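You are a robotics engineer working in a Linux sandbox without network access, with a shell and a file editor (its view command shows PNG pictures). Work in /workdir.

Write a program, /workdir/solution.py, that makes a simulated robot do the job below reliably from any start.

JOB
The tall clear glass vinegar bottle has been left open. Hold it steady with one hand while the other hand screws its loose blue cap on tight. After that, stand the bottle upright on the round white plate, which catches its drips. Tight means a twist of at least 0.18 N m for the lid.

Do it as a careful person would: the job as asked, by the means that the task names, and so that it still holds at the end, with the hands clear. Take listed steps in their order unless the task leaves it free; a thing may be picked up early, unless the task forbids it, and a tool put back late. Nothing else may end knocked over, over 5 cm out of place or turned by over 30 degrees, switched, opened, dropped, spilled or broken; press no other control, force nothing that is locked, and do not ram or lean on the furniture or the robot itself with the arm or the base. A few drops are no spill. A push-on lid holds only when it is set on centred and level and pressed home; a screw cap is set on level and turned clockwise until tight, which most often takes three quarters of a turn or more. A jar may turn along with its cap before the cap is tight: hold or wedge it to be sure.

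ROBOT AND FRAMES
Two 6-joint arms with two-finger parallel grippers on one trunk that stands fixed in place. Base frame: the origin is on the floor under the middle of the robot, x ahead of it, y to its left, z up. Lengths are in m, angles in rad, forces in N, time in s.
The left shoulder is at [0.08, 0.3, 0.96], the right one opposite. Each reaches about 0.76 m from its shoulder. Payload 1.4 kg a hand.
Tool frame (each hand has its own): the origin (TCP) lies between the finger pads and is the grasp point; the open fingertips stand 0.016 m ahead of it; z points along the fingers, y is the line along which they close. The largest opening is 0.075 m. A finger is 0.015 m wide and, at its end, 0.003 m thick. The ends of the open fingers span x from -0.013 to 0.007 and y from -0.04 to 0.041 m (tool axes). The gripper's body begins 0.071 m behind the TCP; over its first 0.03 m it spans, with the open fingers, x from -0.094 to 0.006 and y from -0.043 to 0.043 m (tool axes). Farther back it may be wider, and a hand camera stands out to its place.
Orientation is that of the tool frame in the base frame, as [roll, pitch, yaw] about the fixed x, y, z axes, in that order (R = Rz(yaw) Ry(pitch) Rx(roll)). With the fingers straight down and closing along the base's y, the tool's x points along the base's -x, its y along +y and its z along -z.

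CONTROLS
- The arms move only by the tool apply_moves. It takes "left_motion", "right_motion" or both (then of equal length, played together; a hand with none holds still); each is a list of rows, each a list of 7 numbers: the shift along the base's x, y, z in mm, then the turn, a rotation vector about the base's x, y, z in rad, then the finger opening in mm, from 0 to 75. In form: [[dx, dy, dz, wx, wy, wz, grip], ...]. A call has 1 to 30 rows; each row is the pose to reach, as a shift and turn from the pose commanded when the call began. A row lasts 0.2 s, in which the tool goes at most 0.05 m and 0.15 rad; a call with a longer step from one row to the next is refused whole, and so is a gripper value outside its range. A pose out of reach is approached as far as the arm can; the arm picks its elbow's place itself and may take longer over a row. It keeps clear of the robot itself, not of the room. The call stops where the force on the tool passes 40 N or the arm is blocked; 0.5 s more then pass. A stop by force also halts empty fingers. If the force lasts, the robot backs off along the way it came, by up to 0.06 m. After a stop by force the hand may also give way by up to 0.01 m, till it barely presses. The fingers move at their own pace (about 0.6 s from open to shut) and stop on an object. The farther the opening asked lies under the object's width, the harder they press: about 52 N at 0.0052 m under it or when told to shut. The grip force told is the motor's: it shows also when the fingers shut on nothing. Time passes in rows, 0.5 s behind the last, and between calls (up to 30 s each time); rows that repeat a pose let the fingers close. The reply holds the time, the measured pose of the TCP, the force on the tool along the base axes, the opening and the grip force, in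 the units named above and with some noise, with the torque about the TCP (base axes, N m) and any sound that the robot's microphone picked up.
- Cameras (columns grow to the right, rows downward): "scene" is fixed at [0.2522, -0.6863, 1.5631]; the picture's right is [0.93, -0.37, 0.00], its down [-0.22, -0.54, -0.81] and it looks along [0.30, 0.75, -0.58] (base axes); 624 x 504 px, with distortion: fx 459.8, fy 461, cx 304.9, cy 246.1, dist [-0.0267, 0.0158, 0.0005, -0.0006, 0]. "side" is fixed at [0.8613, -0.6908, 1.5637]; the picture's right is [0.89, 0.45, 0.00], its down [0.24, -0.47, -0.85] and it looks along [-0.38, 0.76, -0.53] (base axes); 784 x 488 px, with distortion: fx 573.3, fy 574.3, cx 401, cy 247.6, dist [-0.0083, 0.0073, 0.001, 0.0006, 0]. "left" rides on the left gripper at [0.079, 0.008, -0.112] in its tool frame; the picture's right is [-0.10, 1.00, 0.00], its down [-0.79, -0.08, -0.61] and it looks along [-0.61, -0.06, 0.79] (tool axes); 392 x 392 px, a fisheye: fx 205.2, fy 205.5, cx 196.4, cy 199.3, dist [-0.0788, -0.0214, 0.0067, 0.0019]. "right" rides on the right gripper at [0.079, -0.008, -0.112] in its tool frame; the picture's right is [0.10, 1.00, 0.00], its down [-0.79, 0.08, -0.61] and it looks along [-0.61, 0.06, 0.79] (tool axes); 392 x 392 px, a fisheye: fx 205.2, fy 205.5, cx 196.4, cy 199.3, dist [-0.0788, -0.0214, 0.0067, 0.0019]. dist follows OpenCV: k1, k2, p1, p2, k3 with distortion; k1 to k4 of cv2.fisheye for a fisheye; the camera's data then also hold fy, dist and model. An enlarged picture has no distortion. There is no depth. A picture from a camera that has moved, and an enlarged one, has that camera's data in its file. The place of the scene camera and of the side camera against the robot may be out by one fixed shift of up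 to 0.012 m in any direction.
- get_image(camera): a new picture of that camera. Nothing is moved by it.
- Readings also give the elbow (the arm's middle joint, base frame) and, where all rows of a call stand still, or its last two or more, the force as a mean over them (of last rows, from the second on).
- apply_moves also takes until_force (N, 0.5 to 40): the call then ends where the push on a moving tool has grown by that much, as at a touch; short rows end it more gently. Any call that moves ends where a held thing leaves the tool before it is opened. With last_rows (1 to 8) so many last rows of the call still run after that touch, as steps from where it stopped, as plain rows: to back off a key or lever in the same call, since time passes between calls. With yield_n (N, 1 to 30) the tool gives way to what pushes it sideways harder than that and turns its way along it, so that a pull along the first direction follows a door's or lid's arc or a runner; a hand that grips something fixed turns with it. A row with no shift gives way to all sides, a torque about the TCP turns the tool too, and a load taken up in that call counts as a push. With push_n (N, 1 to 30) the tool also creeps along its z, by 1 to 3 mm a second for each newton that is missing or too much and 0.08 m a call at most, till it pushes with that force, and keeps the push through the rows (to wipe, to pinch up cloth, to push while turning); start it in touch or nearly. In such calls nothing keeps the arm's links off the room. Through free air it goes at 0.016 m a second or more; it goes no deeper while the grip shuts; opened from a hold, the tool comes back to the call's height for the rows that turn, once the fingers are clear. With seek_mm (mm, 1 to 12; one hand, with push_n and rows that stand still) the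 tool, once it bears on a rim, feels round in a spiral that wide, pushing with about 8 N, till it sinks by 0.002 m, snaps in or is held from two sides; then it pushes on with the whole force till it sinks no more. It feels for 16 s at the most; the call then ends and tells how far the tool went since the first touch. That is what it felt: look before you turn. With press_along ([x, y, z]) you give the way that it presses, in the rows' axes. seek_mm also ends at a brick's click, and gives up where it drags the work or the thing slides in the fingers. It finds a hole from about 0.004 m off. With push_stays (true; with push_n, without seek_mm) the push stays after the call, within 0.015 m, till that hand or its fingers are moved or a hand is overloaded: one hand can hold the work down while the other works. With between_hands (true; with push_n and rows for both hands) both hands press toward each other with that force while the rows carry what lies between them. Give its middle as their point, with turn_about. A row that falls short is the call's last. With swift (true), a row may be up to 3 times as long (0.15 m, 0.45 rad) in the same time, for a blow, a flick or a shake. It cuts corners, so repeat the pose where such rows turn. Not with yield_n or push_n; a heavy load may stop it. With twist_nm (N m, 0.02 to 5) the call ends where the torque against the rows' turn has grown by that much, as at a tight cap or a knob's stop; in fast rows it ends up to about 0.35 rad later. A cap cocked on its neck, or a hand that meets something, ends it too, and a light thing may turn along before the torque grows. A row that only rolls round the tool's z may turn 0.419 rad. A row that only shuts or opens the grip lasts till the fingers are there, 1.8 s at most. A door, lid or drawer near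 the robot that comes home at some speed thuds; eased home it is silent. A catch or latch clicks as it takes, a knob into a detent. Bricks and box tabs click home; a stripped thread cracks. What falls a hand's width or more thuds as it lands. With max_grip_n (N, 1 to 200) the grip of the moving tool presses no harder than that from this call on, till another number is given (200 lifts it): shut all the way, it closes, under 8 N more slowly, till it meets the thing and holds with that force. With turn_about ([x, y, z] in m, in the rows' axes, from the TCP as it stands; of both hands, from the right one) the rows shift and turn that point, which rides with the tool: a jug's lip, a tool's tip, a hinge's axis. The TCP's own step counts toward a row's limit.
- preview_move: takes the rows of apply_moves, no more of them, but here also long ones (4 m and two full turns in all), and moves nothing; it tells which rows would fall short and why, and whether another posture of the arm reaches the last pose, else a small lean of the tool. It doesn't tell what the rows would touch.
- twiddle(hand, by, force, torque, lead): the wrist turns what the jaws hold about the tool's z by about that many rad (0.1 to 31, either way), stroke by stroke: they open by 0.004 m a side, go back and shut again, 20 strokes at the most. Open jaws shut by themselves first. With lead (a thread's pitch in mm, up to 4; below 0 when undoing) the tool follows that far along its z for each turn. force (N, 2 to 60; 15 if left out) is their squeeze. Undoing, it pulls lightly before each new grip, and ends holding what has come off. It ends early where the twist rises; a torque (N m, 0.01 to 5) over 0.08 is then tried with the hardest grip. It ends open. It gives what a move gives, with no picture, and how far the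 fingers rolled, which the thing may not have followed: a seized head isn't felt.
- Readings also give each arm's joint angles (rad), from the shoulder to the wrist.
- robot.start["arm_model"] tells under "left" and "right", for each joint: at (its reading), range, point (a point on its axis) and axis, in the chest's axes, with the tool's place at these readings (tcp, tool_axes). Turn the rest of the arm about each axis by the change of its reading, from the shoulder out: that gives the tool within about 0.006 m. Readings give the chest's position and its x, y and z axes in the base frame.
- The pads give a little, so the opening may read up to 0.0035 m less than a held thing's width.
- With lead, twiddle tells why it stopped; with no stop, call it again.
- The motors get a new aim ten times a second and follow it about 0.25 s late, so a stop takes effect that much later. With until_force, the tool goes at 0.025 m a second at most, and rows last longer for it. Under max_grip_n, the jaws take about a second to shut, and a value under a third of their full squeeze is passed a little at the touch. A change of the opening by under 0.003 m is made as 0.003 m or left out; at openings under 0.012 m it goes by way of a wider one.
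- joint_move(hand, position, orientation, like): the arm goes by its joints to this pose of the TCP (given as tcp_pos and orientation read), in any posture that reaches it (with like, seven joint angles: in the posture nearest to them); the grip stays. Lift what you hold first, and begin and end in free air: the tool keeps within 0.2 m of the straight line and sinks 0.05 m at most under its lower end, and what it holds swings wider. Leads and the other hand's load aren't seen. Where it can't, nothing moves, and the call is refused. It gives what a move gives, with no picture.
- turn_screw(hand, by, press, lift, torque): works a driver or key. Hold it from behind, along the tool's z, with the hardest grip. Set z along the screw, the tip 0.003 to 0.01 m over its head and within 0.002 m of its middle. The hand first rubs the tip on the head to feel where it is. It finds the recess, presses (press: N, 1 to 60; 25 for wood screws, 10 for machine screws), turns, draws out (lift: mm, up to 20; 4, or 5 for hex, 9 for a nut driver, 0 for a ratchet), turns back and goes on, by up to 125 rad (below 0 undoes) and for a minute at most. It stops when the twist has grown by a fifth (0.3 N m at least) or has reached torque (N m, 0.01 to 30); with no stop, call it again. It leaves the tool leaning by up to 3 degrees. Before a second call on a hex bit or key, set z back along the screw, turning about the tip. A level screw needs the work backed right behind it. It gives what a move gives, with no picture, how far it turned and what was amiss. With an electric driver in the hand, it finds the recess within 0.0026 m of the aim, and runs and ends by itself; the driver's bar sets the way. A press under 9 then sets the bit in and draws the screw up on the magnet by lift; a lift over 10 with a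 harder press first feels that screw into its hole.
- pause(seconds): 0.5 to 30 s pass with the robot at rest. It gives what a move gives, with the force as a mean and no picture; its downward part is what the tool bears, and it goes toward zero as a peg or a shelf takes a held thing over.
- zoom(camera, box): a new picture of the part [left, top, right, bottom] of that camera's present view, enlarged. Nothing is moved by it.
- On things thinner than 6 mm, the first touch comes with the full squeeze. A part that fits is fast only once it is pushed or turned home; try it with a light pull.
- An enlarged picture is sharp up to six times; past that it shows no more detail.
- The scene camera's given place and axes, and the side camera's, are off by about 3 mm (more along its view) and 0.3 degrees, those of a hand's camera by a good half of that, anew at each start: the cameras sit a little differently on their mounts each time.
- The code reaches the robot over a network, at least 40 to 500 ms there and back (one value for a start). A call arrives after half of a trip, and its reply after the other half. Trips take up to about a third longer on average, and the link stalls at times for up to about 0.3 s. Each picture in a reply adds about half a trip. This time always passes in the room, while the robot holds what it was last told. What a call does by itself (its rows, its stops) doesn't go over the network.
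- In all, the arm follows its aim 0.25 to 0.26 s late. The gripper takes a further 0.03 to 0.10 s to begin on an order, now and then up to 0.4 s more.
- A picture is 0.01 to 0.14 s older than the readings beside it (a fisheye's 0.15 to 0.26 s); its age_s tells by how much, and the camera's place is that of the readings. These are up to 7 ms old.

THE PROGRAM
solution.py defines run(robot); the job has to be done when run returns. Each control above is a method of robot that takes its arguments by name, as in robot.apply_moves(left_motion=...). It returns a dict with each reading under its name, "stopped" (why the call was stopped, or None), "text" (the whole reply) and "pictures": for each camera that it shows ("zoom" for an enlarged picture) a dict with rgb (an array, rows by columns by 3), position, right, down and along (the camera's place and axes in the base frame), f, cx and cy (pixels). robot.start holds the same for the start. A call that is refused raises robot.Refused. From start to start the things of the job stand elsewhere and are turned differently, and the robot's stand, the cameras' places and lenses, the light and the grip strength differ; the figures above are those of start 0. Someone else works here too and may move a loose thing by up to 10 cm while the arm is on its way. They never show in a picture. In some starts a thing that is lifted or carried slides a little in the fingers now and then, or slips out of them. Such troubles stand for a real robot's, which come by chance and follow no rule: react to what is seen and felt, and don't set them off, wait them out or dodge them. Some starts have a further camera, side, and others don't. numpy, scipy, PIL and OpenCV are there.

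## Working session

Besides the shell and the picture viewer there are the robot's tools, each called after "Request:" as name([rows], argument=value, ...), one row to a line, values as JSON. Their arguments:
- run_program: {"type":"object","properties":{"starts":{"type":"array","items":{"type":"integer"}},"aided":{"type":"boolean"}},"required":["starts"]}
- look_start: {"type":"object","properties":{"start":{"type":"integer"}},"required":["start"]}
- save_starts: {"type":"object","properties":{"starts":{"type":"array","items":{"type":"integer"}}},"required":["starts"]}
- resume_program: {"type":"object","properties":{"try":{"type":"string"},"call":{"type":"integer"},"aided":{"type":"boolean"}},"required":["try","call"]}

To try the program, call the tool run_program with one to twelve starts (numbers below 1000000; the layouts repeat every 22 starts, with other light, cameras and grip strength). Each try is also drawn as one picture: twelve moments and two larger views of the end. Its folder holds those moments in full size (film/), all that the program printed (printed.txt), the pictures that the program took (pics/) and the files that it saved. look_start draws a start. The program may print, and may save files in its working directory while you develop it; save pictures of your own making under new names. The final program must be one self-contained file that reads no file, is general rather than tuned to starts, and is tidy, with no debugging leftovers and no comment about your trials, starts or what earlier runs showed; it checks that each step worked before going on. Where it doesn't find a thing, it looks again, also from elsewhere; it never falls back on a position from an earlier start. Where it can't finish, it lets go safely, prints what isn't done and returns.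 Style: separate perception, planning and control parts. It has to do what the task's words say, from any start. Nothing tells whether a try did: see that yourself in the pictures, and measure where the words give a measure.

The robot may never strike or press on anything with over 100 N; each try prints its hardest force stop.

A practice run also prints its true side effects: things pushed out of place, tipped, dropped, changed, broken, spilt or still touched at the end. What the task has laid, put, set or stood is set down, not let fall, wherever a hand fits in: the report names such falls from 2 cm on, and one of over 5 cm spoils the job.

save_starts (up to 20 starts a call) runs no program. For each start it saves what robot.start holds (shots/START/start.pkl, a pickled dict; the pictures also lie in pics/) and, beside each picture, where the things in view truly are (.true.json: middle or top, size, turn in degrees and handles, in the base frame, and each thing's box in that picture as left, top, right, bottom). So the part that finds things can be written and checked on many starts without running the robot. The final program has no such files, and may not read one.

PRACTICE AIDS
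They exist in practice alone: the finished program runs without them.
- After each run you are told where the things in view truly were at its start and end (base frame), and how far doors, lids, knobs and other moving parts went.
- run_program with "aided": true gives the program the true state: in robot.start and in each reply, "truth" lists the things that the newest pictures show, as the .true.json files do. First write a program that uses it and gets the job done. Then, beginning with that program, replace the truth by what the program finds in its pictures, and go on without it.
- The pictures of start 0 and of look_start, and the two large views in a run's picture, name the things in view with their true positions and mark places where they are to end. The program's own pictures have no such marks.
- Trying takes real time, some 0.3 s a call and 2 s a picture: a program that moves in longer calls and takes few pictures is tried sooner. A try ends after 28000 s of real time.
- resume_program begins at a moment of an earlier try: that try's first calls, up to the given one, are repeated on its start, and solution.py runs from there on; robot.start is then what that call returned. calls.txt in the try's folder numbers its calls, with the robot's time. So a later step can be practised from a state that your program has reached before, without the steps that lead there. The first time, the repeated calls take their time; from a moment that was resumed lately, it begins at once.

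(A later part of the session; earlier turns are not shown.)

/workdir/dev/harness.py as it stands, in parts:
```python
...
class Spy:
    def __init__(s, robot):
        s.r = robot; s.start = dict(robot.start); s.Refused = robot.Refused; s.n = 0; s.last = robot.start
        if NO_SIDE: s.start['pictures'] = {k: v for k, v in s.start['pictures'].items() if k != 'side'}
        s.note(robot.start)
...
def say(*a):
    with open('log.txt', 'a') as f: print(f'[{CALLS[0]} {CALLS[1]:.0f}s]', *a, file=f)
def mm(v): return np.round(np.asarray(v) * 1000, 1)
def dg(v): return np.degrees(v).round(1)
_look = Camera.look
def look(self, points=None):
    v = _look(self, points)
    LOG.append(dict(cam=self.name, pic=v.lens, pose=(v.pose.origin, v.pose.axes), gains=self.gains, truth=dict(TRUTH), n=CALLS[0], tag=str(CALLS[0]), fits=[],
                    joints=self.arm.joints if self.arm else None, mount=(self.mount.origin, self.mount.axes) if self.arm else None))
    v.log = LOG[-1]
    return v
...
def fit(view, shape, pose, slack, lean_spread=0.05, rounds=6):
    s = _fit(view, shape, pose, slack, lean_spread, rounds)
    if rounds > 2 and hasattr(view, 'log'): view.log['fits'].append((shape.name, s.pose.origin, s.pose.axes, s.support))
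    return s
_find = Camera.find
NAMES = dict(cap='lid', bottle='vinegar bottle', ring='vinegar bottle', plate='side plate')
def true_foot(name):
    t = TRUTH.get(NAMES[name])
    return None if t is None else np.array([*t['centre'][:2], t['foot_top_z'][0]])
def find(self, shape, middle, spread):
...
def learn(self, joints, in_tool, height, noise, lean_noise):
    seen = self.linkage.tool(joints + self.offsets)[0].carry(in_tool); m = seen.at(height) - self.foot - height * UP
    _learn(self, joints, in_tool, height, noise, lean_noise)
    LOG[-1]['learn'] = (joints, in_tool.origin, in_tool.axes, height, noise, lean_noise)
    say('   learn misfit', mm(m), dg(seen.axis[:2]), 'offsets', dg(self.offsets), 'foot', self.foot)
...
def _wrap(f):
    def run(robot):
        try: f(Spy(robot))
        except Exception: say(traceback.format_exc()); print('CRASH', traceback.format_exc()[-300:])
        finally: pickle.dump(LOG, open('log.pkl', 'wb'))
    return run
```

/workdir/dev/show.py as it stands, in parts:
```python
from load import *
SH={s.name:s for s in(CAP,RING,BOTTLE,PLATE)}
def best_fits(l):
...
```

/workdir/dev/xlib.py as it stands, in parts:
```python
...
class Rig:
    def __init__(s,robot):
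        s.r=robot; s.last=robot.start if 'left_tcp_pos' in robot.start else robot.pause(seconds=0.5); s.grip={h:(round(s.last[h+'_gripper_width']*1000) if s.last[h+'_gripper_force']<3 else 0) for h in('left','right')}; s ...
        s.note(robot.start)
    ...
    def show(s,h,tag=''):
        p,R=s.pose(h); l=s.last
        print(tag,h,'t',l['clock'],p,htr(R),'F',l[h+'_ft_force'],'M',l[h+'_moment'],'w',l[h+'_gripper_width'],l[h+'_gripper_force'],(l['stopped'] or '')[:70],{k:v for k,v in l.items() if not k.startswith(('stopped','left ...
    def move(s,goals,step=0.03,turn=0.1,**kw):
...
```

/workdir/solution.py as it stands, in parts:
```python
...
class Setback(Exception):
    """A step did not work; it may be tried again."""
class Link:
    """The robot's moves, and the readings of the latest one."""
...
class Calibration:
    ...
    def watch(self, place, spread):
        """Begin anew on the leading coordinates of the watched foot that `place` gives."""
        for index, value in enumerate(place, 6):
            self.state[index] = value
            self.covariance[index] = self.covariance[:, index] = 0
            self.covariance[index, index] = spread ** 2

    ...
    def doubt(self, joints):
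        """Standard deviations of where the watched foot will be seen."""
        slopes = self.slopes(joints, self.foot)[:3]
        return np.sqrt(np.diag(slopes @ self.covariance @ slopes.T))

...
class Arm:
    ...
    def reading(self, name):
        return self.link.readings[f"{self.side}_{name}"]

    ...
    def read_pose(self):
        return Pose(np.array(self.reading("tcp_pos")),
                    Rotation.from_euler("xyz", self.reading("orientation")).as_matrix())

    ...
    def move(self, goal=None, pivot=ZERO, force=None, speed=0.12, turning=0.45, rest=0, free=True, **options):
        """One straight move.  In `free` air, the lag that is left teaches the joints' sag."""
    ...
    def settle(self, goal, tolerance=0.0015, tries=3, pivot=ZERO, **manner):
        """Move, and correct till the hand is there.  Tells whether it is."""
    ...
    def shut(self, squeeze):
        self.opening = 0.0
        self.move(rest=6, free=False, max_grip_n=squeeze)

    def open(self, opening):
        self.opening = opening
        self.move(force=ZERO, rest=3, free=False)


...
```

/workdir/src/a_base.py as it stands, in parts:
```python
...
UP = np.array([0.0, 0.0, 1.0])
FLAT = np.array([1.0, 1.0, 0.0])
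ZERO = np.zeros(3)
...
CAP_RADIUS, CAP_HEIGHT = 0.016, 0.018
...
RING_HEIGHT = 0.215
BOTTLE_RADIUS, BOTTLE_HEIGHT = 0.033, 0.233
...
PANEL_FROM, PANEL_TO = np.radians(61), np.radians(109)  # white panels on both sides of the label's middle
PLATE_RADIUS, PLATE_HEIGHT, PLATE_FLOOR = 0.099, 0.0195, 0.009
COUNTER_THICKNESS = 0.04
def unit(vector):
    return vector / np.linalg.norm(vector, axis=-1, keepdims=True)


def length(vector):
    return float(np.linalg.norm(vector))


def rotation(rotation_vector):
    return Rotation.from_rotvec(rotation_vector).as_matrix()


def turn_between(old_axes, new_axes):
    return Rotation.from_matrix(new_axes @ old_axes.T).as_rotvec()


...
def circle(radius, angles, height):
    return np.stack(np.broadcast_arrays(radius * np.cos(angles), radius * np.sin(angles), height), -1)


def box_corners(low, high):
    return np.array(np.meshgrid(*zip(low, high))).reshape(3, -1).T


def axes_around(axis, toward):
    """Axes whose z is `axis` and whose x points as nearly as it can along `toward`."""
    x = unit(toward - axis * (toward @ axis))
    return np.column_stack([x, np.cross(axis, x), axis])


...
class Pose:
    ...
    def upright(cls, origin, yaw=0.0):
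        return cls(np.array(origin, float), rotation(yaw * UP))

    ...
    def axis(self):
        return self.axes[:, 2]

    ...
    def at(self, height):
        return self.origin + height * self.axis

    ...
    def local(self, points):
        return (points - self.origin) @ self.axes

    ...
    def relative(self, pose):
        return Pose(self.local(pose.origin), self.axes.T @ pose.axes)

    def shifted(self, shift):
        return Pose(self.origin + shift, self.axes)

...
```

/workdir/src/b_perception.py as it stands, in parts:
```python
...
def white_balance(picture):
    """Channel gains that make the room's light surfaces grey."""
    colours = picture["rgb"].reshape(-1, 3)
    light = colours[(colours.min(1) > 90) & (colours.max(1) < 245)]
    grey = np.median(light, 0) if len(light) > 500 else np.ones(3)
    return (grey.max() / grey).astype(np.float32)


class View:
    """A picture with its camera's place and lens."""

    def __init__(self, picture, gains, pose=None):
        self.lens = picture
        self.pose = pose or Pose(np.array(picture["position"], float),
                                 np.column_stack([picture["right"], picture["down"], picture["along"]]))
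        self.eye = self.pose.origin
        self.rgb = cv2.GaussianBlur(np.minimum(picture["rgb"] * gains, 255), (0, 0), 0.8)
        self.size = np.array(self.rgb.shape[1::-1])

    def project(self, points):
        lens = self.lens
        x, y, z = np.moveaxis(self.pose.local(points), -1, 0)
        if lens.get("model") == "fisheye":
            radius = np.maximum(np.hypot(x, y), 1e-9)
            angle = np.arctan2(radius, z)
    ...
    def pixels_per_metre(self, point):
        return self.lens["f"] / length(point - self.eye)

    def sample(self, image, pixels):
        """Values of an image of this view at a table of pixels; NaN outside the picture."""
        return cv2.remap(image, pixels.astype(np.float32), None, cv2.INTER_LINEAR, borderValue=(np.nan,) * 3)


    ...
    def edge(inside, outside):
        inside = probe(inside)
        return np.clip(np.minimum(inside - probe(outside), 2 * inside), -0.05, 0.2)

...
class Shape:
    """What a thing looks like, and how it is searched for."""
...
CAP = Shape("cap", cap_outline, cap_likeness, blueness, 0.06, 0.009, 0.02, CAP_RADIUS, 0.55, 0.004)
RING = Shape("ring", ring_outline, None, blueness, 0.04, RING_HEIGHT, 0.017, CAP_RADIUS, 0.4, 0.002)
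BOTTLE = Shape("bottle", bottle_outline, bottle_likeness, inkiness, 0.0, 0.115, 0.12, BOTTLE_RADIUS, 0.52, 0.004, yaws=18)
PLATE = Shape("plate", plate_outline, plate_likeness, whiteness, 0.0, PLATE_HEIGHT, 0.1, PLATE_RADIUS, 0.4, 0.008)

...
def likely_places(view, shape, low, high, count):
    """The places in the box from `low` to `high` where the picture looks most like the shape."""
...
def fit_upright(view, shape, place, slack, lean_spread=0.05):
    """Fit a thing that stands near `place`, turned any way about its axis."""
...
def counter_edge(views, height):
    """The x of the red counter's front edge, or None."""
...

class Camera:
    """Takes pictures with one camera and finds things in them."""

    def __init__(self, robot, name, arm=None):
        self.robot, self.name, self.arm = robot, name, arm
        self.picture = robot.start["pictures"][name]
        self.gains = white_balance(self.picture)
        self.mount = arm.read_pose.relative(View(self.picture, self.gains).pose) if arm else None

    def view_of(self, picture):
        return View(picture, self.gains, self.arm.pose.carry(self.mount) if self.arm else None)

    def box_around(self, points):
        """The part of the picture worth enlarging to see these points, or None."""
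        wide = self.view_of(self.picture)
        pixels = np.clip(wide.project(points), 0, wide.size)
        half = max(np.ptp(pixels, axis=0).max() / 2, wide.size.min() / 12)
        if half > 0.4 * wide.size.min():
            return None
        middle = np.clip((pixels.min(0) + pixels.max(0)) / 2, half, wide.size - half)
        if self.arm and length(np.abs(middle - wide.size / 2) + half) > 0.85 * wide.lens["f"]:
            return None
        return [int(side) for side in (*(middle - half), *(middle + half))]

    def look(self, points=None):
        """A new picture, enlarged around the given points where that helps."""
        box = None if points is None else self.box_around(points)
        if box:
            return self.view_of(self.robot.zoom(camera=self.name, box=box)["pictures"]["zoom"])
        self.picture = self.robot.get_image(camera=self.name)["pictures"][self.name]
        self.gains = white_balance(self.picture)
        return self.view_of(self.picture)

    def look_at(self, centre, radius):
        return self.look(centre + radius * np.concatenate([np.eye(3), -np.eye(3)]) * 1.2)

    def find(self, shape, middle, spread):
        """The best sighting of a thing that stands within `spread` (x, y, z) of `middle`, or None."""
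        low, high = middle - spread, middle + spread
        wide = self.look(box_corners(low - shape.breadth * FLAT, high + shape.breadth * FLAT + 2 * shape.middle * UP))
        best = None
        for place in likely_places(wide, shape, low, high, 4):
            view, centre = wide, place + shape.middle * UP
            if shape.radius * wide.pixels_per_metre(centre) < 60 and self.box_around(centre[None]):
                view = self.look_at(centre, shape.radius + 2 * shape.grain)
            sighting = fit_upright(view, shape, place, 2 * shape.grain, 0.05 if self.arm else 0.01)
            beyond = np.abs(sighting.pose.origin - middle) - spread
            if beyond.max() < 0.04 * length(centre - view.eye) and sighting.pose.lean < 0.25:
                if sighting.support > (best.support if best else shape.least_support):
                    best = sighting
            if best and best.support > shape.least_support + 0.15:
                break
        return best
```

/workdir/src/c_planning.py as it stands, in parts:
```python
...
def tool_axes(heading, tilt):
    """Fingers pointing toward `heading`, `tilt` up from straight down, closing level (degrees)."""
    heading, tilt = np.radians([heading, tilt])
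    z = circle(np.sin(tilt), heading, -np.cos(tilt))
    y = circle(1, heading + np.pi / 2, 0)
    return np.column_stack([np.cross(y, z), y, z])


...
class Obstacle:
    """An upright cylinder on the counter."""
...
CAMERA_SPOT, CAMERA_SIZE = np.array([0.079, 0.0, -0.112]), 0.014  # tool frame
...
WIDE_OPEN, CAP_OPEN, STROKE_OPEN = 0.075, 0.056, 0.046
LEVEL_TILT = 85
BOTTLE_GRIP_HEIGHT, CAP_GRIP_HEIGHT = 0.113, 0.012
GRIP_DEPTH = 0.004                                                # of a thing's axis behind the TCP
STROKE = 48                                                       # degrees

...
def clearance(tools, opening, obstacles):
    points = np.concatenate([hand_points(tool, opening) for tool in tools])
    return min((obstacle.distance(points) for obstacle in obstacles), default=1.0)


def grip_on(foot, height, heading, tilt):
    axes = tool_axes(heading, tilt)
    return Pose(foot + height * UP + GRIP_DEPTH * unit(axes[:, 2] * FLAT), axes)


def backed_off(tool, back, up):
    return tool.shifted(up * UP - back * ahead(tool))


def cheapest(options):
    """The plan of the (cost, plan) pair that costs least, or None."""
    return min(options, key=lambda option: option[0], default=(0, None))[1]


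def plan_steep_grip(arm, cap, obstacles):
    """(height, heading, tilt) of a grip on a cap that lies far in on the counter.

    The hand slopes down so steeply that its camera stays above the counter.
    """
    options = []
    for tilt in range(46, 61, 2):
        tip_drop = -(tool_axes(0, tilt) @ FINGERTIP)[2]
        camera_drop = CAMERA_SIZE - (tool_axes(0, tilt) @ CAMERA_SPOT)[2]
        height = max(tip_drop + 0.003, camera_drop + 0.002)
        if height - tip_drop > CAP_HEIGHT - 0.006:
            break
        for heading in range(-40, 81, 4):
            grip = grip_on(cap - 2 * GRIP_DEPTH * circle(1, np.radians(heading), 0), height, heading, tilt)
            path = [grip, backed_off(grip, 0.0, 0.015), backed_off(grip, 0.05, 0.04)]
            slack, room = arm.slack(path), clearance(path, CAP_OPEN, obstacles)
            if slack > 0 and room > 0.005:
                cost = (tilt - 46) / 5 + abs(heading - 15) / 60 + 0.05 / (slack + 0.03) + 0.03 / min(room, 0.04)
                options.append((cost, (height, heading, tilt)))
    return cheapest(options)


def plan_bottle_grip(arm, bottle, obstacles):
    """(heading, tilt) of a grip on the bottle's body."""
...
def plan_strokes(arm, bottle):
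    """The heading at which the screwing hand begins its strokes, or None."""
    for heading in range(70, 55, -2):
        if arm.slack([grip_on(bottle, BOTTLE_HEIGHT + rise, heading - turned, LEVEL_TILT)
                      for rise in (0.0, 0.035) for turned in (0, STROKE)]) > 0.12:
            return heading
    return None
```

View /workdir/dev/m.png

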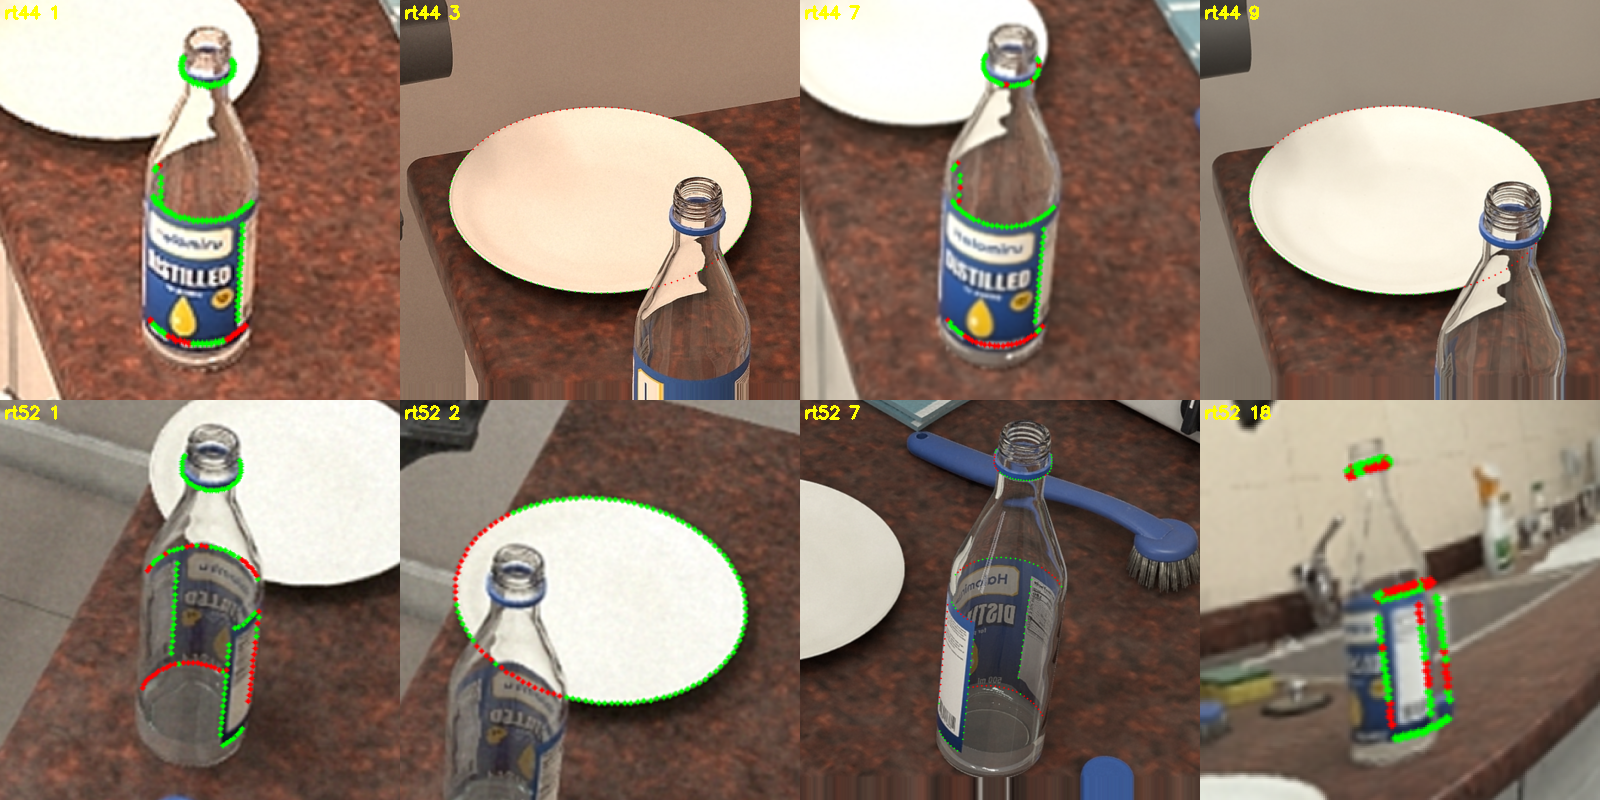

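```bash
cd /workdir; python3 - <<'E'
p='src/a_base.py'; s=open(p).read()
s=s.replace("PLATE_FLOOR = 0.099,","PLATE_FLOOR = 0.0997,")
open(p,'w').write(s)
p='src/b_perception.py'; s=open(p).read()
s=s.replace('''class View:
    """A picture with its camera's place and lens."""

    def __init__(self, picture, gains, pose=None):
        self.lens = picture
        self.pose = pose or Pose(np.array(picture["position"], float),
                                 np.column_stack([picture["right"], picture["down"], picture["along"]]))
        self.eye = self.pose.origin
''','''def camera_pose(picture):
    return Pose(np.array(picture["position"], float),
                np.column_stack([picture["right"], picture["down"], picture["along"]]))


class View:
    """A picture with its camera's place and lens."""

    def __init__(self, picture, gains, pose):
        self.lens, self.pose, self.eye = picture, pose, pose.origin
''')
a=s.index('class Camera:')
s=s[:a]+'''class Camera:
    """Takes pictures with one camera, fixed or on an arm, and finds things in them."""

    def __init__(self, robot, name, arm=None):
        self.robot, self.name, self.arm = robot, name, arm
        self.picture = robot.start["pictures"][name]
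        self.gains = white_balance(self.picture)
        self.mount = arm.read_pose.relative(camera_pose(self.picture)) if arm else None

    @property
    def pose(self):
        return self.arm.pose.carry(self.mount) if self.arm else camera_pose(self.picture)

    def box_around(self, points):
        """The part of the picture that is worth enlarging to see these points, or None."""
        wide = View(self.picture, self.gains, self.pose)
        pixels = np.clip(wide.project(points), 0, wide.size)
        half = max(np.ptp(pixels, axis=0).max() / 2, wide.size.min() / 12)
        if half > 0.35 * wide.size.min():
            return None
        middle = np.clip((pixels.min(0) + pixels.max(0)) / 2, half, wide.size - half)
        if self.arm and length(np.abs(middle - wide.size / 2) + half) > 0.85 * wide.lens["f"]:
            return None
        return [int(side) for side in (*(middle - half), *(middle + half))]

    def look(self, box=None):
        """A new picture, of the whole view or of a box in it."""
        if box:
            picture = self.robot.zoom(camera=self.name, box=box)["pictures"]["zoom"]
        else:
            picture = self.picture = self.robot.get_image(camera=self.name)["pictures"][self.name]
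            self.gains = white_balance(picture)
        if self.arm:
            self.mount = self.arm.read_pose.relative(camera_pose(picture))
        return View(picture, self.gains, self.pose if self.arm else camera_pose(picture))

    def box_on(self, centre, radius):
        across = axes_around(unit(centre - self.pose.origin), UP)
        return self.box_around(Pose(centre, across).place(circle(radius, np.arange(8) * np.pi / 4, 0)))

    def find(self, shape, middle, spread):
        """The best sighting of a thing that stands within `spread` (x, y, z) of `middle`, or None."""
        low, high = middle - spread, middle + spread
        margin = shape.breadth * FLAT
        wide_box = self.box_around(box_corners(low - margin, high + margin + 2 * shape.middle * UP))
        wide, best = self.look(wide_box), None
        for place in likely_places(wide, shape, low, high, 4):
            centre = place + shape.middle * UP
            box = self.box_on(centre, 1.1 * shape.radius + 2 * shape.grain)
            closer = box and (not wide_box or wide_box[2] - wide_box[0] > 1.5 * (box[2] - box[0]))
            view = self.look(box) if closer else wide
            sighting = fit_upright(view, shape, place, 2 * shape.grain, 0.05 if self.arm else 0.01)
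            beyond = np.abs(sighting.pose.origin - middle) - spread
            if beyond.max() < 0.03 * length(centre - view.eye) and sighting.pose.lean < 0.25:
                if sighting.support > (best.support if best else shape.least_support):
                    best = sighting
            if best and best.support > shape.least_support + 0.15:
                break
        return best


def fit_around(view, shape, pose, span, lean_spread=0.05):
    """Fit a small thing that may lie up to `span` across the line of sight from where it is expected."""
    middle = pose.at(shape.middle)
    across = axes_around(unit(middle - view.eye), UP)[:, :2]
    steps = np.arange(-span, span + 1e-6, 0.001)
    shifts = np.stack(np.meshgrid(steps, steps), -1).reshape(-1, 2) @ across.T
    points, normals = shape.outline(view, pose)
    pixels = view.project(points + shifts[:, None])
    depth = 0.001 * view.pixels_per_metre(middle) * normals
    tint = np.clip(shape.tint(view.rgb), 0, 0.25)
    contrast = np.nan_to_num(view.sample(tint, pixels - depth) - view.sample(tint, pixels + depth)).mean(1)
    return fit(view, shape, pose.shifted(shifts[contrast.argmax()]), 0.003, lean_spread)
'''
s=s.replace('''PLATE = Shape(''','''LABEL = Shape("label", label_outline, None, inkiness, 0.0, 0.07, 0.065, BOTTLE_RADIUS, 0.4, 0.004)
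PLATE = Shape(''')
open(p,'w').write(s)
p='dev/harness.py'; s=open(p).read()
s=s.replace("def look(self, points=None):\n    v = _look(self, points)","def look(self, box=None):\n    v = _look(self, box)")
s=s.replace("ring='vinegar bottle',","ring='vinegar bottle', label='vinegar bottle',")
open(p,'w').write(s)
p='dev/show.py'; s=open(p).read(); s=s.replace("(CAP,RING,BOTTLE,PLATE)","(CAP,RING,BOTTLE,LABEL,PLATE)"); open(p,'w').write(s)
p='src/c_planning.py'; s=open(p).read()
s+='''

def plan_staging(arm, grip, cap, edge, obstacles):
    """(place, heading) near the counter's edge, where a level hand can take the cap.

    Level, the hand's camera hangs below the counter's top, so it has to stay in front of the edge.
    """
    options = []
    for y in np.arange(-0.36, -0.19, 0.02):
        place = np.array([edge + STAGING_INSET, y, cap[2]])
        carry = [grip.shifted(share * (place - cap) + 0.012 * UP) for share in np.linspace(0.3, 1, 4)]
        heading = plan_level_grip(arm, place, edge, obstacles)
        if heading is not None and arm.slack(carry) > 0 and clearance(carry, CAP_OPEN, obstacles) > 0.005:
            options.append((abs(y + 0.28), place))
    return cheapest(options)


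def plan_level_grip(arm, cap, edge, obstacles):
    """The heading of a level grip on a cap that lies near the counter's edge, or None."""
    options = []
    for heading in range(-20, 31, 5):
        grip = grip_on(cap, CAP_GRIP_HEIGHT, heading, LEVEL_TILT)
        path = [grip, backed_off(grip, 0.03, 0.06)]
        if (EDGE_MARGIN < cap[0] - edge and grip.place(CAMERA_SPOT)[0] < edge - 0.035
                and arm.slack(path) > 0 and clearance(path, CAP_OPEN, obstacles) > 0.02):
            options.append((abs(heading - 5), heading))
    return cheapest(options)


def plan_work_spot(left, right, bottle, heading, tilt, edge, obstacles):
    """(place, heading) for the held bottle, near where it stands, at which both hands can work."""
    inset = BOTTLE_RADIUS + 0.03
    spots = [np.array([x, y, bottle[2]]) for x in np.arange(max(edge + inset, 0.55), 0.68, 0.015)
             for y in np.arange(-0.14, 0.0, 0.015)]
    options = []
    for spot in [bottle] + spots:
        first = plan_strokes(right, spot)
        if first is None:
            continue
        way = [bottle + share * (spot - bottle) for share in np.linspace(0.2, 1, 5)]
        if any(obstacle.distance(np.array(way)) < BOTTLE_RADIUS + 0.012 for obstacle in obstacles):
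            continue
        for turned_to in {heading, -50}:
            grips = [grip_on(spot, BOTTLE_GRIP_HEIGHT + rise, turned_to, tilt) for rise in (0, 0.015)]
            if (first - STROKE - turned_to > 55 and left.slack(grips) > 0.02
                    and clearance(grips, WIDE_OPEN, obstacles) > 0.002):
                moved = spot is not bottle or turned_to != heading
                options.append((moved + 5 * length(spot - bottle) + (70 - first) / 8, (spot, turned_to)))
    return cheapest(options)


def plan_heading_at(arm, place, heading, tilt):
    """The heading, as near to the given one as is handy, with which to stand the bottle at `place`."""
    options = []
    for turned_to in range(-70, 41, 5):
        grip = grip_on(place, BOTTLE_GRIP_HEIGHT, turned_to, tilt)
        slack = arm.slack([grip, backed_off(grip, 0.0, 0.03), backed_off(grip, 0.08, 0.01)])
        if slack > 0:
            options.append((abs(turned_to - heading) / 100 + 0.2 / (slack + 0.05), turned_to))
    return cheapest(options)
'''
s=s.replace("STROKE = 48 ","STAGING_INSET, EDGE_MARGIN = 0.05, 0.015                           # of the cap from the counter's edge\nSTROKE = 48 ")
s=s.replace('"""(place, heading) near the counter\'s edge, where','"""A place near the counter\'s edge where')
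open(p,'w').write(s)
E
cat > src/e_job.py <<'E'


# ======================================================================================
# The job
# ======================================================================================

SEARCH_MIDDLE, SEARCH_SPREAD = np.array([0.64, 0.02, 0.91]), np.array([0.23, 0.42, 0.05])  # all that is in reach
NEARBY, FAR_AND_WIDE = np.array([0.025, 0.025, 0.015]), np.array([0.13, 0.13, 0.0])
BOTTLE_WEIGHT = 4.0                     # N, a first guess
CAP_SQUEEZE, FULL_SQUEEZE = 20, 200     # N
CARRY_HEIGHT = 0.012


class Scene:
    """Where the counter and the things on it were last seen."""

    def __init__(self, fixed_cameras, hand_cameras):
        self.fixed_cameras, self.hand_cameras = fixed_cameras, hand_cameras
        self.height, self.edge, self.places = None, None, {}

    def survey(self):
        """Look for everything with the fixed cameras; the things' feet give the counter's height."""
        seen = [(shape, camera, camera.find(shape, SEARCH_MIDDLE, SEARCH_SPREAD))
                for camera in self.fixed_cameras for shape in (PLATE, BOTTLE, CAP)]
        seen = sorted((entry for entry in seen if entry[2]), key=lambda entry: entry[2].support)
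        if not seen:
            raise Setback("no camera shows the things")
        self.height = float(np.median([sighting.pose.origin[2] for _, _, sighting in seen]))
        for shape, camera, sighting in seen:
            if abs(sighting.pose.origin[2] - self.height) < 0.025:
                self.places[shape.name] = self.on_counter(shape, camera, sighting)

    def on_counter(self, shape, camera, sighting):
        """The thing's foot, moved along the line of sight to the counter's height."""
        ray = sighting.pose.at(shape.middle) - camera.pose.origin
        if camera.arm:
            return sighting.pose.origin * FLAT + self.height * UP
        return sighting.pose.origin + ray * (self.height - sighting.pose.origin[2]) / ray[2]

    def locate(self, shape):
        """Look for a thing again: first where it was, then all over the counter."""
        everywhere = (SEARCH_MIDDLE * FLAT + self.height * UP, SEARCH_SPREAD * FLAT + NEARBY * UP)
        searches = [(camera, self.places[shape.name], NEARBY) for camera in self.fixed_cameras
                    if shape.name in self.places]
        searches += [(camera, *everywhere) for camera in self.fixed_cameras]
        searches += [(camera, everywhere[0], everywhere[1] + 0.05 * UP) for camera in self.hand_cameras]
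        for camera, middle, spread in searches:
            sighting = camera.find(shape, middle, spread)
            if sighting:
                self.places[shape.name] = self.on_counter(shape, camera, sighting)
                return self.places[shape.name]
        return None

    def obstacles(self, *shapes, shift=ZERO):
        heights = {"bottle": BOTTLE_HEIGHT, "cap": CAP_HEIGHT, "plate": PLATE_HEIGHT}
        return [Obstacle(self.places[shape.name] + shift, shape.breadth, heights[shape.name])
                for shape in shapes if shape.name in self.places]


class Hand(Arm):
    """An arm that aims by its own camera."""

    def __init__(self, link, side):
        super().__init__(link, side)
        self.camera = Camera(link.robot, side, self)
        self.inward = -1 if side == "left" else 1

    def go_home(self):
        self.move(Pose(np.array([0.38, -0.31 * self.inward, 1.1]), tool_axes(20 * self.inward, 58)), rest=1)

    def learn_from(self, shape, sighting):
        """Calibrate by a sighting, and give the thing's foot as it is then reckoned."""
        in_tool = self.pose.relative(sighting.pose)
        distance = length(in_tool.at(shape.middle) - self.camera.mount.origin)
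        self.calibration.learn(self.joints, in_tool, shape.middle, 0.001 + 0.06 * distance ** 2,
                               0.02 if shape is BOTTLE else 0.05)
        return self.pose.carry(in_tool).at(shape.middle) - shape.middle * UP

    def sight(self, shape):
        """The foot of the watched thing, looked for where it should be and then around there."""
        spread = 3 * self.calibration.doubt(self.joints) + 0.008
        for wider in (ZERO, FAR_AND_WIDE):
            sighting = self.camera.find(shape, self.calibration.foot, spread + wider)
            if sighting:
                return self.learn_from(shape, sighting)
        return None


def needed(value, lack):
    if value is None:
        raise Setback(lack)
    return value


class Job:
    def __init__(self, robot):
        link = Link(robot)
        self.left, self.right = Hand(link, "left"), Hand(link, "right")
        self.scene = Scene([Camera(robot, name) for name in ("scene", "side") if name in robot.start["pictures"]],
                           [self.right.camera, self.left.camera])
        self.bottle_in_hand = None      # the bottle's pose in the left tool's frame
        self.bottle_grip = None         # (heading, tilt) of the left hand
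        self.cap_in_hand = None         # the cap's pose in the right tool's frame
        self.weight = BOTTLE_WEIGHT

    # --- Getting ready ----------------------------------------------------------------

    def get_ready(self):
        scene = self.scene
        scene.survey()
        views = [camera.look() for camera in scene.fixed_cameras]
        scene.edge = counter_edge(views, scene.height)
        for hand in (self.left, self.right):
            hand.move(Pose(hand.pose.origin * FLAT + [-0.01, 0.0, 1.0], tool_axes(0, 5)))
            hand.go_home()
            hand.calibration.watch([0.0, 0.0, scene.height], 0.006)
        for shape in (BOTTLE, CAP, PLATE):
            if shape.name not in scene.places:
                needed(scene.locate(shape), f"the {shape.name} was not found")
        say("ready", scene.height, scene.edge, scene.places)

    # --- The cap's way to the right hand ----------------------------------------------

    def home_in(self, hand, shape, plan, standoffs):
        """Near a thing in steps, looking and planning anew at each.  Gives its foot and the grip."""
        foot, stage = hand.calibration.foot, 0
        for _ in range(len(standoffs) + 5):
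            hand.settle(standoffs[stage](plan(foot)), tolerance=0.006, tries=2, rest=1)
            expected, foot = foot, needed(hand.sight(shape), f"the {hand.side} hand lost sight of the {shape.name}")
            if stage > 0 and length(foot - expected) > 0.025:
                hand.move(backed_off(hand.pose, 0.06, 0.04))
                raise Setback(f"the {shape.name} is not where it was")
            if stage < len(standoffs) - 1:
                stage += 1
            elif length(foot - expected) < 0.006:
                return foot, plan(foot)
        raise Setback(f"the {shape.name} could not be pinned down")

    def pinch_cap(self, grip):
        right = self.right
        right.settle(grip, speed=0.04, rest=1)
        right.shut(CAP_SQUEEZE)
        say("pinch", right.width, right.reading("gripper_force"), mm(right.pose.origin - grip.origin))
        if not 0.026 < right.width < 0.035:
            right.open(CAP_OPEN)
            raise Setback("the fingers missed the cap")

    def stage_cap(self):
        """Fetch the cap with a steep grip and lay it down near the counter's edge."""
        right, scene = self.right, self.scene
        right.opening = CAP_OPEN
        right.calibration.watch(scene.places["cap"][:2], 0.008)
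        cap = right.sight(CAP)
        shift = ZERO if cap is None else np.clip(right.calibration.foot - scene.places["cap"], -0.015, 0.015)
        obstacles = scene.obstacles(BOTTLE, PLATE, shift=shift)

        def plan(foot):
            return needed(plan_steep_grip(right, foot, obstacles), "no grip on the cap is free")

        cap, grip = self.home_in(right, CAP, plan, [lambda g: backed_off(g, 0.06, 0.05), lambda g: backed_off(g, 0.005, 0.018)])
        place = needed(plan_staging(right, grip, cap, scene.edge + shift[0], obstacles), "there is no room for the cap")
        say("steep", mm(grip.origin - cap), dg(np.arctan2(grip.axis[1], grip.axis[0])), dg(np.arccos(-grip.axis[2])), place)
        self.pinch_cap(grip)
        grip = right.pose
        right.move(grip.shifted(CARRY_HEIGHT * UP), speed=0.04)
        right.settle(grip.shifted(place - cap + CARRY_HEIGHT * UP), tolerance=0.004, tries=2, speed=0.08)
        right.move(grip.shifted(place - cap - 0.002 * UP), speed=0.03, force=-1.5 * UP, free=False, rest=1)
        say("laid", mm(right.pose.origin - grip.origin - place + cap))
        right.open(CAP_OPEN)
        right.move(backed_off(right.pose, 0.015, 0.03), speed=0.05, rest=1)
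        right.calibration.watch(place[:2], 0.004)
        scene.places["cap"] = needed(right.sight(CAP), "the cap is not where it was laid") * FLAT + scene.height * UP

    def take_cap(self):
        """Take the cap from near the edge with a level hand."""
        right, scene = self.right, self.scene
        obstacles = scene.obstacles(BOTTLE, PLATE)

        def plan(foot):
            heading = needed(plan_level_grip(right, foot, scene.edge, obstacles), "the cap is out of a level hand's reach")
            return grip_on(foot, CAP_GRIP_HEIGHT, heading, LEVEL_TILT)

        def looking_down(grip):
            return Pose(backed_off(grip, 0.015, 0.035).origin, grip.axes @ rotation([0, np.radians(20), 0]))

        cap, grip = self.home_in(right, CAP, plan, [looking_down])
        right.move(grip.shifted(0.012 * UP), speed=0.05)
        self.pinch_cap(grip)
        self.cap_in_hand = right.pose.relative(Pose.upright(cap))
        say("expected in hand", mm(self.cap_in_hand.origin))
        right.move(right.pose.shifted(0.09 * UP), speed=0.08, rest=1)
        self.check_cap_in_hand()

    def check_cap_in_hand(self, view=None):
        right = self.right
        expected = right.pose.carry(self.cap_in_hand)
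        view = view or right.camera.look(right.camera.box_on(expected.at(CAP.middle), 0.032))
        sighting = fit_around(view, CAP, expected, 0.008)
        say("in hand", mm(right.pose.relative(sighting.pose).origin), dg(sighting.pose.axis[:2]), round(sighting.support, 2), right.width)
        if sighting.support < 0.35 or right.width < 0.02:
            raise Setback("the cap is not in the hand")
        self.cap_in_hand = right.pose.relative(sighting.pose)
        return sighting.pose

    # --- The bottle in the left hand --------------------------------------------------

    def take_bottle(self):
        left, scene = self.left, self.scene
        left.calibration.watch(needed(scene.locate(BOTTLE), "the bottle was not found")[:2], 0.008)
        obstacles = scene.obstacles(PLATE, CAP)

        def plan(foot):
            self.bottle_grip = needed(plan_bottle_grip(left, foot, obstacles), "no grip on the bottle is free")
            return grip_on(foot, BOTTLE_GRIP_HEIGHT, *self.bottle_grip)

        bottle, grip = self.home_in(left, BOTTLE, plan, [lambda g: backed_off(g, 0.19, 0.07), lambda g: backed_off(g, 0.12, 0.025),
                                                         lambda g: backed_off(g, 0.065, 0.005)])
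        left.settle(backed_off(grip, 0.05, 0.0), tolerance=0.002, speed=0.05)
        left.move(grip, speed=0.04, rest=1)
        self.bottle_in_hand = left.pose.relative(Pose(bottle, left.last_axes))
        say("bottle grip", self.bottle_grip, mm(self.bottle_in_hand.origin))
        self.clasp_bottle()

    def see_bottle_in_hand(self):
        left = self.left
        sighting = fit(left.camera.look(), LABEL, left.pose.carry(self.bottle_in_hand), 0.008)
        say("bottle in hand", mm(left.pose.local(sighting.pose.at(BOTTLE_GRIP_HEIGHT))), dg(sighting.pose.axis[:2]), round(sighting.support, 2),
            "foot", sighting.pose.origin, "true", TRUTH.get("vinegar bottle", {}).get("foot_top_z"), TRUTH.get("vinegar bottle", {}).get("tilt"), true_foot("bottle"))
        if sighting.support < LABEL.least_support:
            raise Setback("the bottle is not between the fingers")
        self.bottle_in_hand = left.pose.relative(sighting.pose)
        return sighting.pose

    def clasp_bottle(self):
        left = self.left
        self.see_bottle_in_hand()
        left.shut(FULL_SQUEEZE)
        say("clasp", left.width, left.reading("gripper_force"))
        if not 0.058 < left.width < 0.07:
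            left.open(WIDE_OPEN)
            raise Setback("the fingers missed the bottle")
        self.see_bottle_in_hand()

    def carry_bottle(self, foot, heading, tolerance=0.004, speed=0.06):
        """Bring the held bottle's foot to a point, bearing as much weight as that takes."""
        left, pivot = self.left, self.bottle_in_hand.origin
        axes = tool_axes(heading, self.bottle_grip[1])
        goal = Pose(foot - axes @ pivot, axes)
        for _ in range(4):
            left.move(goal, pivot, force=self.weight * UP, speed=speed, turning=0.25, free=False, rest=1)
            short = foot - left.pose.place(pivot)
            say("carry", mm(short), dg(turn_between(left.pose.axes, axes)), round(self.weight, 1), left.reading("ft_force"))
            if abs(short[2]) < tolerance:
                break
            self.weight = float(np.clip(self.weight + 120 * short[2], 1.0, 12.0))
        self.bottle_grip = (heading, self.bottle_grip[1])

    def set_bottle_down(self, foot):
        left, pivot = self.left, self.bottle_in_hand.origin
        axes = tool_axes(*self.bottle_grip)
        left.move(Pose(foot - 0.004 * UP - axes @ pivot, axes), pivot, speed=0.025, free=False)
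        left.move(Pose(left.pose.origin, axes), force=ZERO, free=False, rest=1)
        say("down", mm(left.pose.place(pivot) - foot))
        left.open(WIDE_OPEN)

    def hold_bottle_ready(self):
        """Hold the bottle standing where the right hand can work on its neck."""
        left, scene = self.left, self.scene
        self.take_bottle()
        bottle = left.pose.place(self.bottle_in_hand.origin)
        spot, heading = needed(plan_work_spot(left, self.right, bottle, *self.bottle_grip, scene.edge, scene.obstacles(PLATE, CAP)),
                               "there is no room to work on the bottle")
        say("work spot", spot, heading, bottle)
        if spot is not bottle or heading != self.bottle_grip[0]:
            self.carry_bottle(bottle + CARRY_HEIGHT * UP, self.bottle_grip[0], speed=0.03)
            self.see_bottle_in_hand()
            self.carry_bottle(spot + CARRY_HEIGHT * UP, heading)
            self.see_bottle_in_hand()
            self.set_bottle_down(spot)
            self.clasp_bottle()
        left.move(force=-2.0 * UP, free=False)
        scene.places["bottle"] = left.pose.place(self.bottle_in_hand.origin) * FLAT + scene.height * UP

    # --- Screwing ---------------------------------------------------------------------

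    def see_neck(self, span):
        """The middle of the bottle's mouth, and the picture that shows it."""
        right = self.right
        foot = right.calibration.foot
        view = right.camera.look(right.camera.box_on(foot + (RING_HEIGHT + 0.017) * UP, 0.03 + span))
        sighting = fit_around(view, RING, Pose.upright(foot), span)
        say("ring", round(sighting.support, 2))
        if sighting.support < RING.least_support:
            raise Setback("the bottle's neck was not seen")
        return sighting, view

    def over_neck(self, point, heading):
        axes = tool_axes(heading, LEVEL_TILT)
        return Pose(point - axes @ self.cap_in_hand.origin, axes)

    def aim_cap(self, span):
        """The points of the bottle's mouth and of the held cap's foot, from one picture."""
        ring, view = self.see_neck(span)
        self.check_cap_in_hand(view)
        mouth = self.right.learn_from(RING, ring) + BOTTLE_HEIGHT * UP
        cap = self.right.pose.carry(self.cap_in_hand).at(0.004) - 0.004 * UP
        say("  cap - mouth", mm(cap - mouth), "true", None if not TRUTH else mm(true_foot("cap") - true_foot("bottle") - BOTTLE_HEIGHT * UP), TRUTH.get("lid", {}).get("tilt"), TRUTH.get("vinegar bottle", {}).get("tilt"))
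        return mouth, cap

    def set_cap_on(self):
        right = self.right
        right.calibration.watch(self.scene.places["bottle"][:2], 0.012)
        self.first_heading = heading = plan_strokes(right, right.calibration.foot) or 56
        mouth = right.calibration.foot + BOTTLE_HEIGHT * UP
        right.move(backed_off(self.over_neck(mouth, heading - STROKE), 0.07, 0.03))
        right.move(self.over_neck(mouth + 0.022 * UP, heading - STROKE), rest=1)
        mouth, cap = self.aim_cap(0.025)
        right.move(self.over_neck(mouth + 0.012 * UP, heading), self.cap_in_hand.origin, rest=1)
        mouth, cap = self.aim_cap(0.012)
        for _ in range(3):
            for _ in range(5):
                right.settle(self.over_neck(mouth + 0.005 * UP, heading), 0.001, 2, self.cap_in_hand.origin, speed=0.03, rest=1)
                mouth, cap = self.aim_cap(0.006)
                if length((cap - mouth) * FLAT) < 0.001:
                    break
            right.move(self.over_neck(mouth - 0.009 * UP, heading), self.cap_in_hand.origin, speed=0.015, free=False)
            right.move(force=-2.0 * UP, free=False, rest=1)
            mouth, cap = self.aim_cap(0.006)
            if cap[2] < mouth[2] - 0.005:
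                return
            right.move(right.pose.shifted(0.01 * UP), force=ZERO, speed=0.03, free=False)
        raise Setback("the cap does not go over the neck")

    def regrip_cap(self):
        right = self.right
        right.open(STROKE_OPEN)
        foot = right.calibration.foot
        for _ in range(3):
            grip = grip_on(foot, RING_HEIGHT + 0.017, self.first_heading, LEVEL_TILT)
            right.move(grip, np.array([0, 0, -GRIP_DEPTH]), turning=0.4, speed=0.03, rest=1)
            ring, view = self.see_neck(0.008)
            foot = right.learn_from(RING, ring)
            miss = right.pose.origin - grip_on(foot, RING_HEIGHT + 0.017, self.first_heading, LEVEL_TILT).origin
            cap = fit_around(view, CAP, Pose.upright(ring.pose.at(RING_HEIGHT) + 0.007 * UP), 0.005)
            say("regrip", mm(miss), "cap", mm(cap.pose.origin - ring.pose.at(RING_HEIGHT)), dg(cap.pose.axis[:2]), round(cap.support, 2), TRUTH.get("lid"))
            if length(miss) < 0.003:
                break
        right.shut(25)
        if not 0.026 < right.width < 0.035:
            raise Setback("the fingers missed the cap")
        self.cap_in_hand = Pose(right.pose.local(foot + RING_HEIGHT * UP) * [1, 0, 1], np.eye(3))

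    def screw_cap_tight(self):
        right, left = self.right, self.left
        for stroke in range(12):
            if stroke:
                self.regrip_cap()
            centre = right.pose.place(self.cap_in_hand.origin)
            twists = [(right.reading("moment")[2], left.reading("moment")[2])]
            for turned in np.linspace(0, STROKE, 6)[1:]:
                right.move(self.over_neck(centre, self.first_heading - turned), self.cap_in_hand.origin,
                           force=-2.0 * UP, turning=0.3, free=False)
                twists.append((right.reading("moment")[2], left.reading("moment")[2]))
                if twists[-1][0] - twists[-1][1] > 0.85:
                    say("TIGHT", twists)
                    return
            say("stroke", stroke, twists, right.width)
        raise Setback("the cap does not get tight")

    def leave_cap(self):
        right = self.right
        right.move(force=ZERO, free=False)
        right.open(CAP_OPEN)
        right.move(backed_off(right.pose, 0.08, 0.01), speed=0.06)
        right.go_home()

    # --- On to the plate --------------------------------------------------------------

    def stand_bottle_on_plate(self):
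        left, scene = self.left, self.scene
        left.move(force=ZERO, free=False)
        bottle = self.see_bottle_in_hand().origin
        seen = scene.locate(BOTTLE)
        shift = (bottle - seen) * FLAT if seen is not None else ZERO
        plate = (needed(scene.locate(PLATE), "the plate was not found") + shift) * FLAT + bottle[2] * UP
        say("shift", mm(shift))
        heading = needed(plan_heading_at(left, plate, *self.bottle_grip), "the plate is out of reach")
        self.carry_bottle(bottle + CARRY_HEIGHT * UP, self.bottle_grip[0], speed=0.03)
        over = (PLATE_HEIGHT + CARRY_HEIGHT) * UP
        away = length(bottle - plate)
        share = max(0.0, 1 - (PLATE_RADIUS + BOTTLE_RADIUS + 0.02) / away)
        self.carry_bottle(bottle + share * (plate - bottle) + over, self.bottle_grip[0] + share * (heading - self.bottle_grip[0]))
        self.see_bottle_in_hand()
        self.carry_bottle(plate + over, heading)
        self.see_bottle_in_hand()
        self.set_bottle_down(plate + PLATE_FLOOR * UP)
        self.see_bottle_in_hand()
        left.move(backed_off(left.pose, 0.08, 0.005), speed=0.04)
        left.go_home()

    def do(self):
        self.get_ready()
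        self.stage_cap()
        self.hold_bottle_ready()
        self.take_cap()
        self.set_cap_on()
        self.screw_cap_tight()
        self.leave_cap()
        self.stand_bottle_on_plate()


def run(robot):
    Job(robot).do()
E
python3 - <<'E'
p='/workdir/src/e_job.py'; s=open(p).read()
s=s.replace('''        return self.pose.carry(in_tool).at(shape.middle) - shape.middle * UP
''','''        self.last_axes = self.pose.carry(in_tool).axes
        return self.pose.carry(in_tool).at(shape.middle) - shape.middle * UP
''')
open(p,'w').write(s)
p='/workdir/src/c_planning.py'; s=open(p).read()
s=s.replace("options.append((cost, (height, heading, tilt)))","options.append((cost, grip))").replace('"""(height, heading, tilt) of a grip on a cap','"""A grip on a cap')
open(p,'w').write(s)
E
cat > dev/build.sh <<'E'
cd /workdir; cat src/*.py dev/harness.py > solution.py; echo "$1" >> solution.py; echo "run = _wrap(run)" >> solution.py; python3 -c "import solution"
E
sh dev/build.sh; python3 -c "
import solution as s, numpy as np
A=s.tool_axes(0,85)@s.rotation([0,np.radians(20),0]); print(np.degrees(np.arccos(-A[2,2])))"
```

```text
65.0
```

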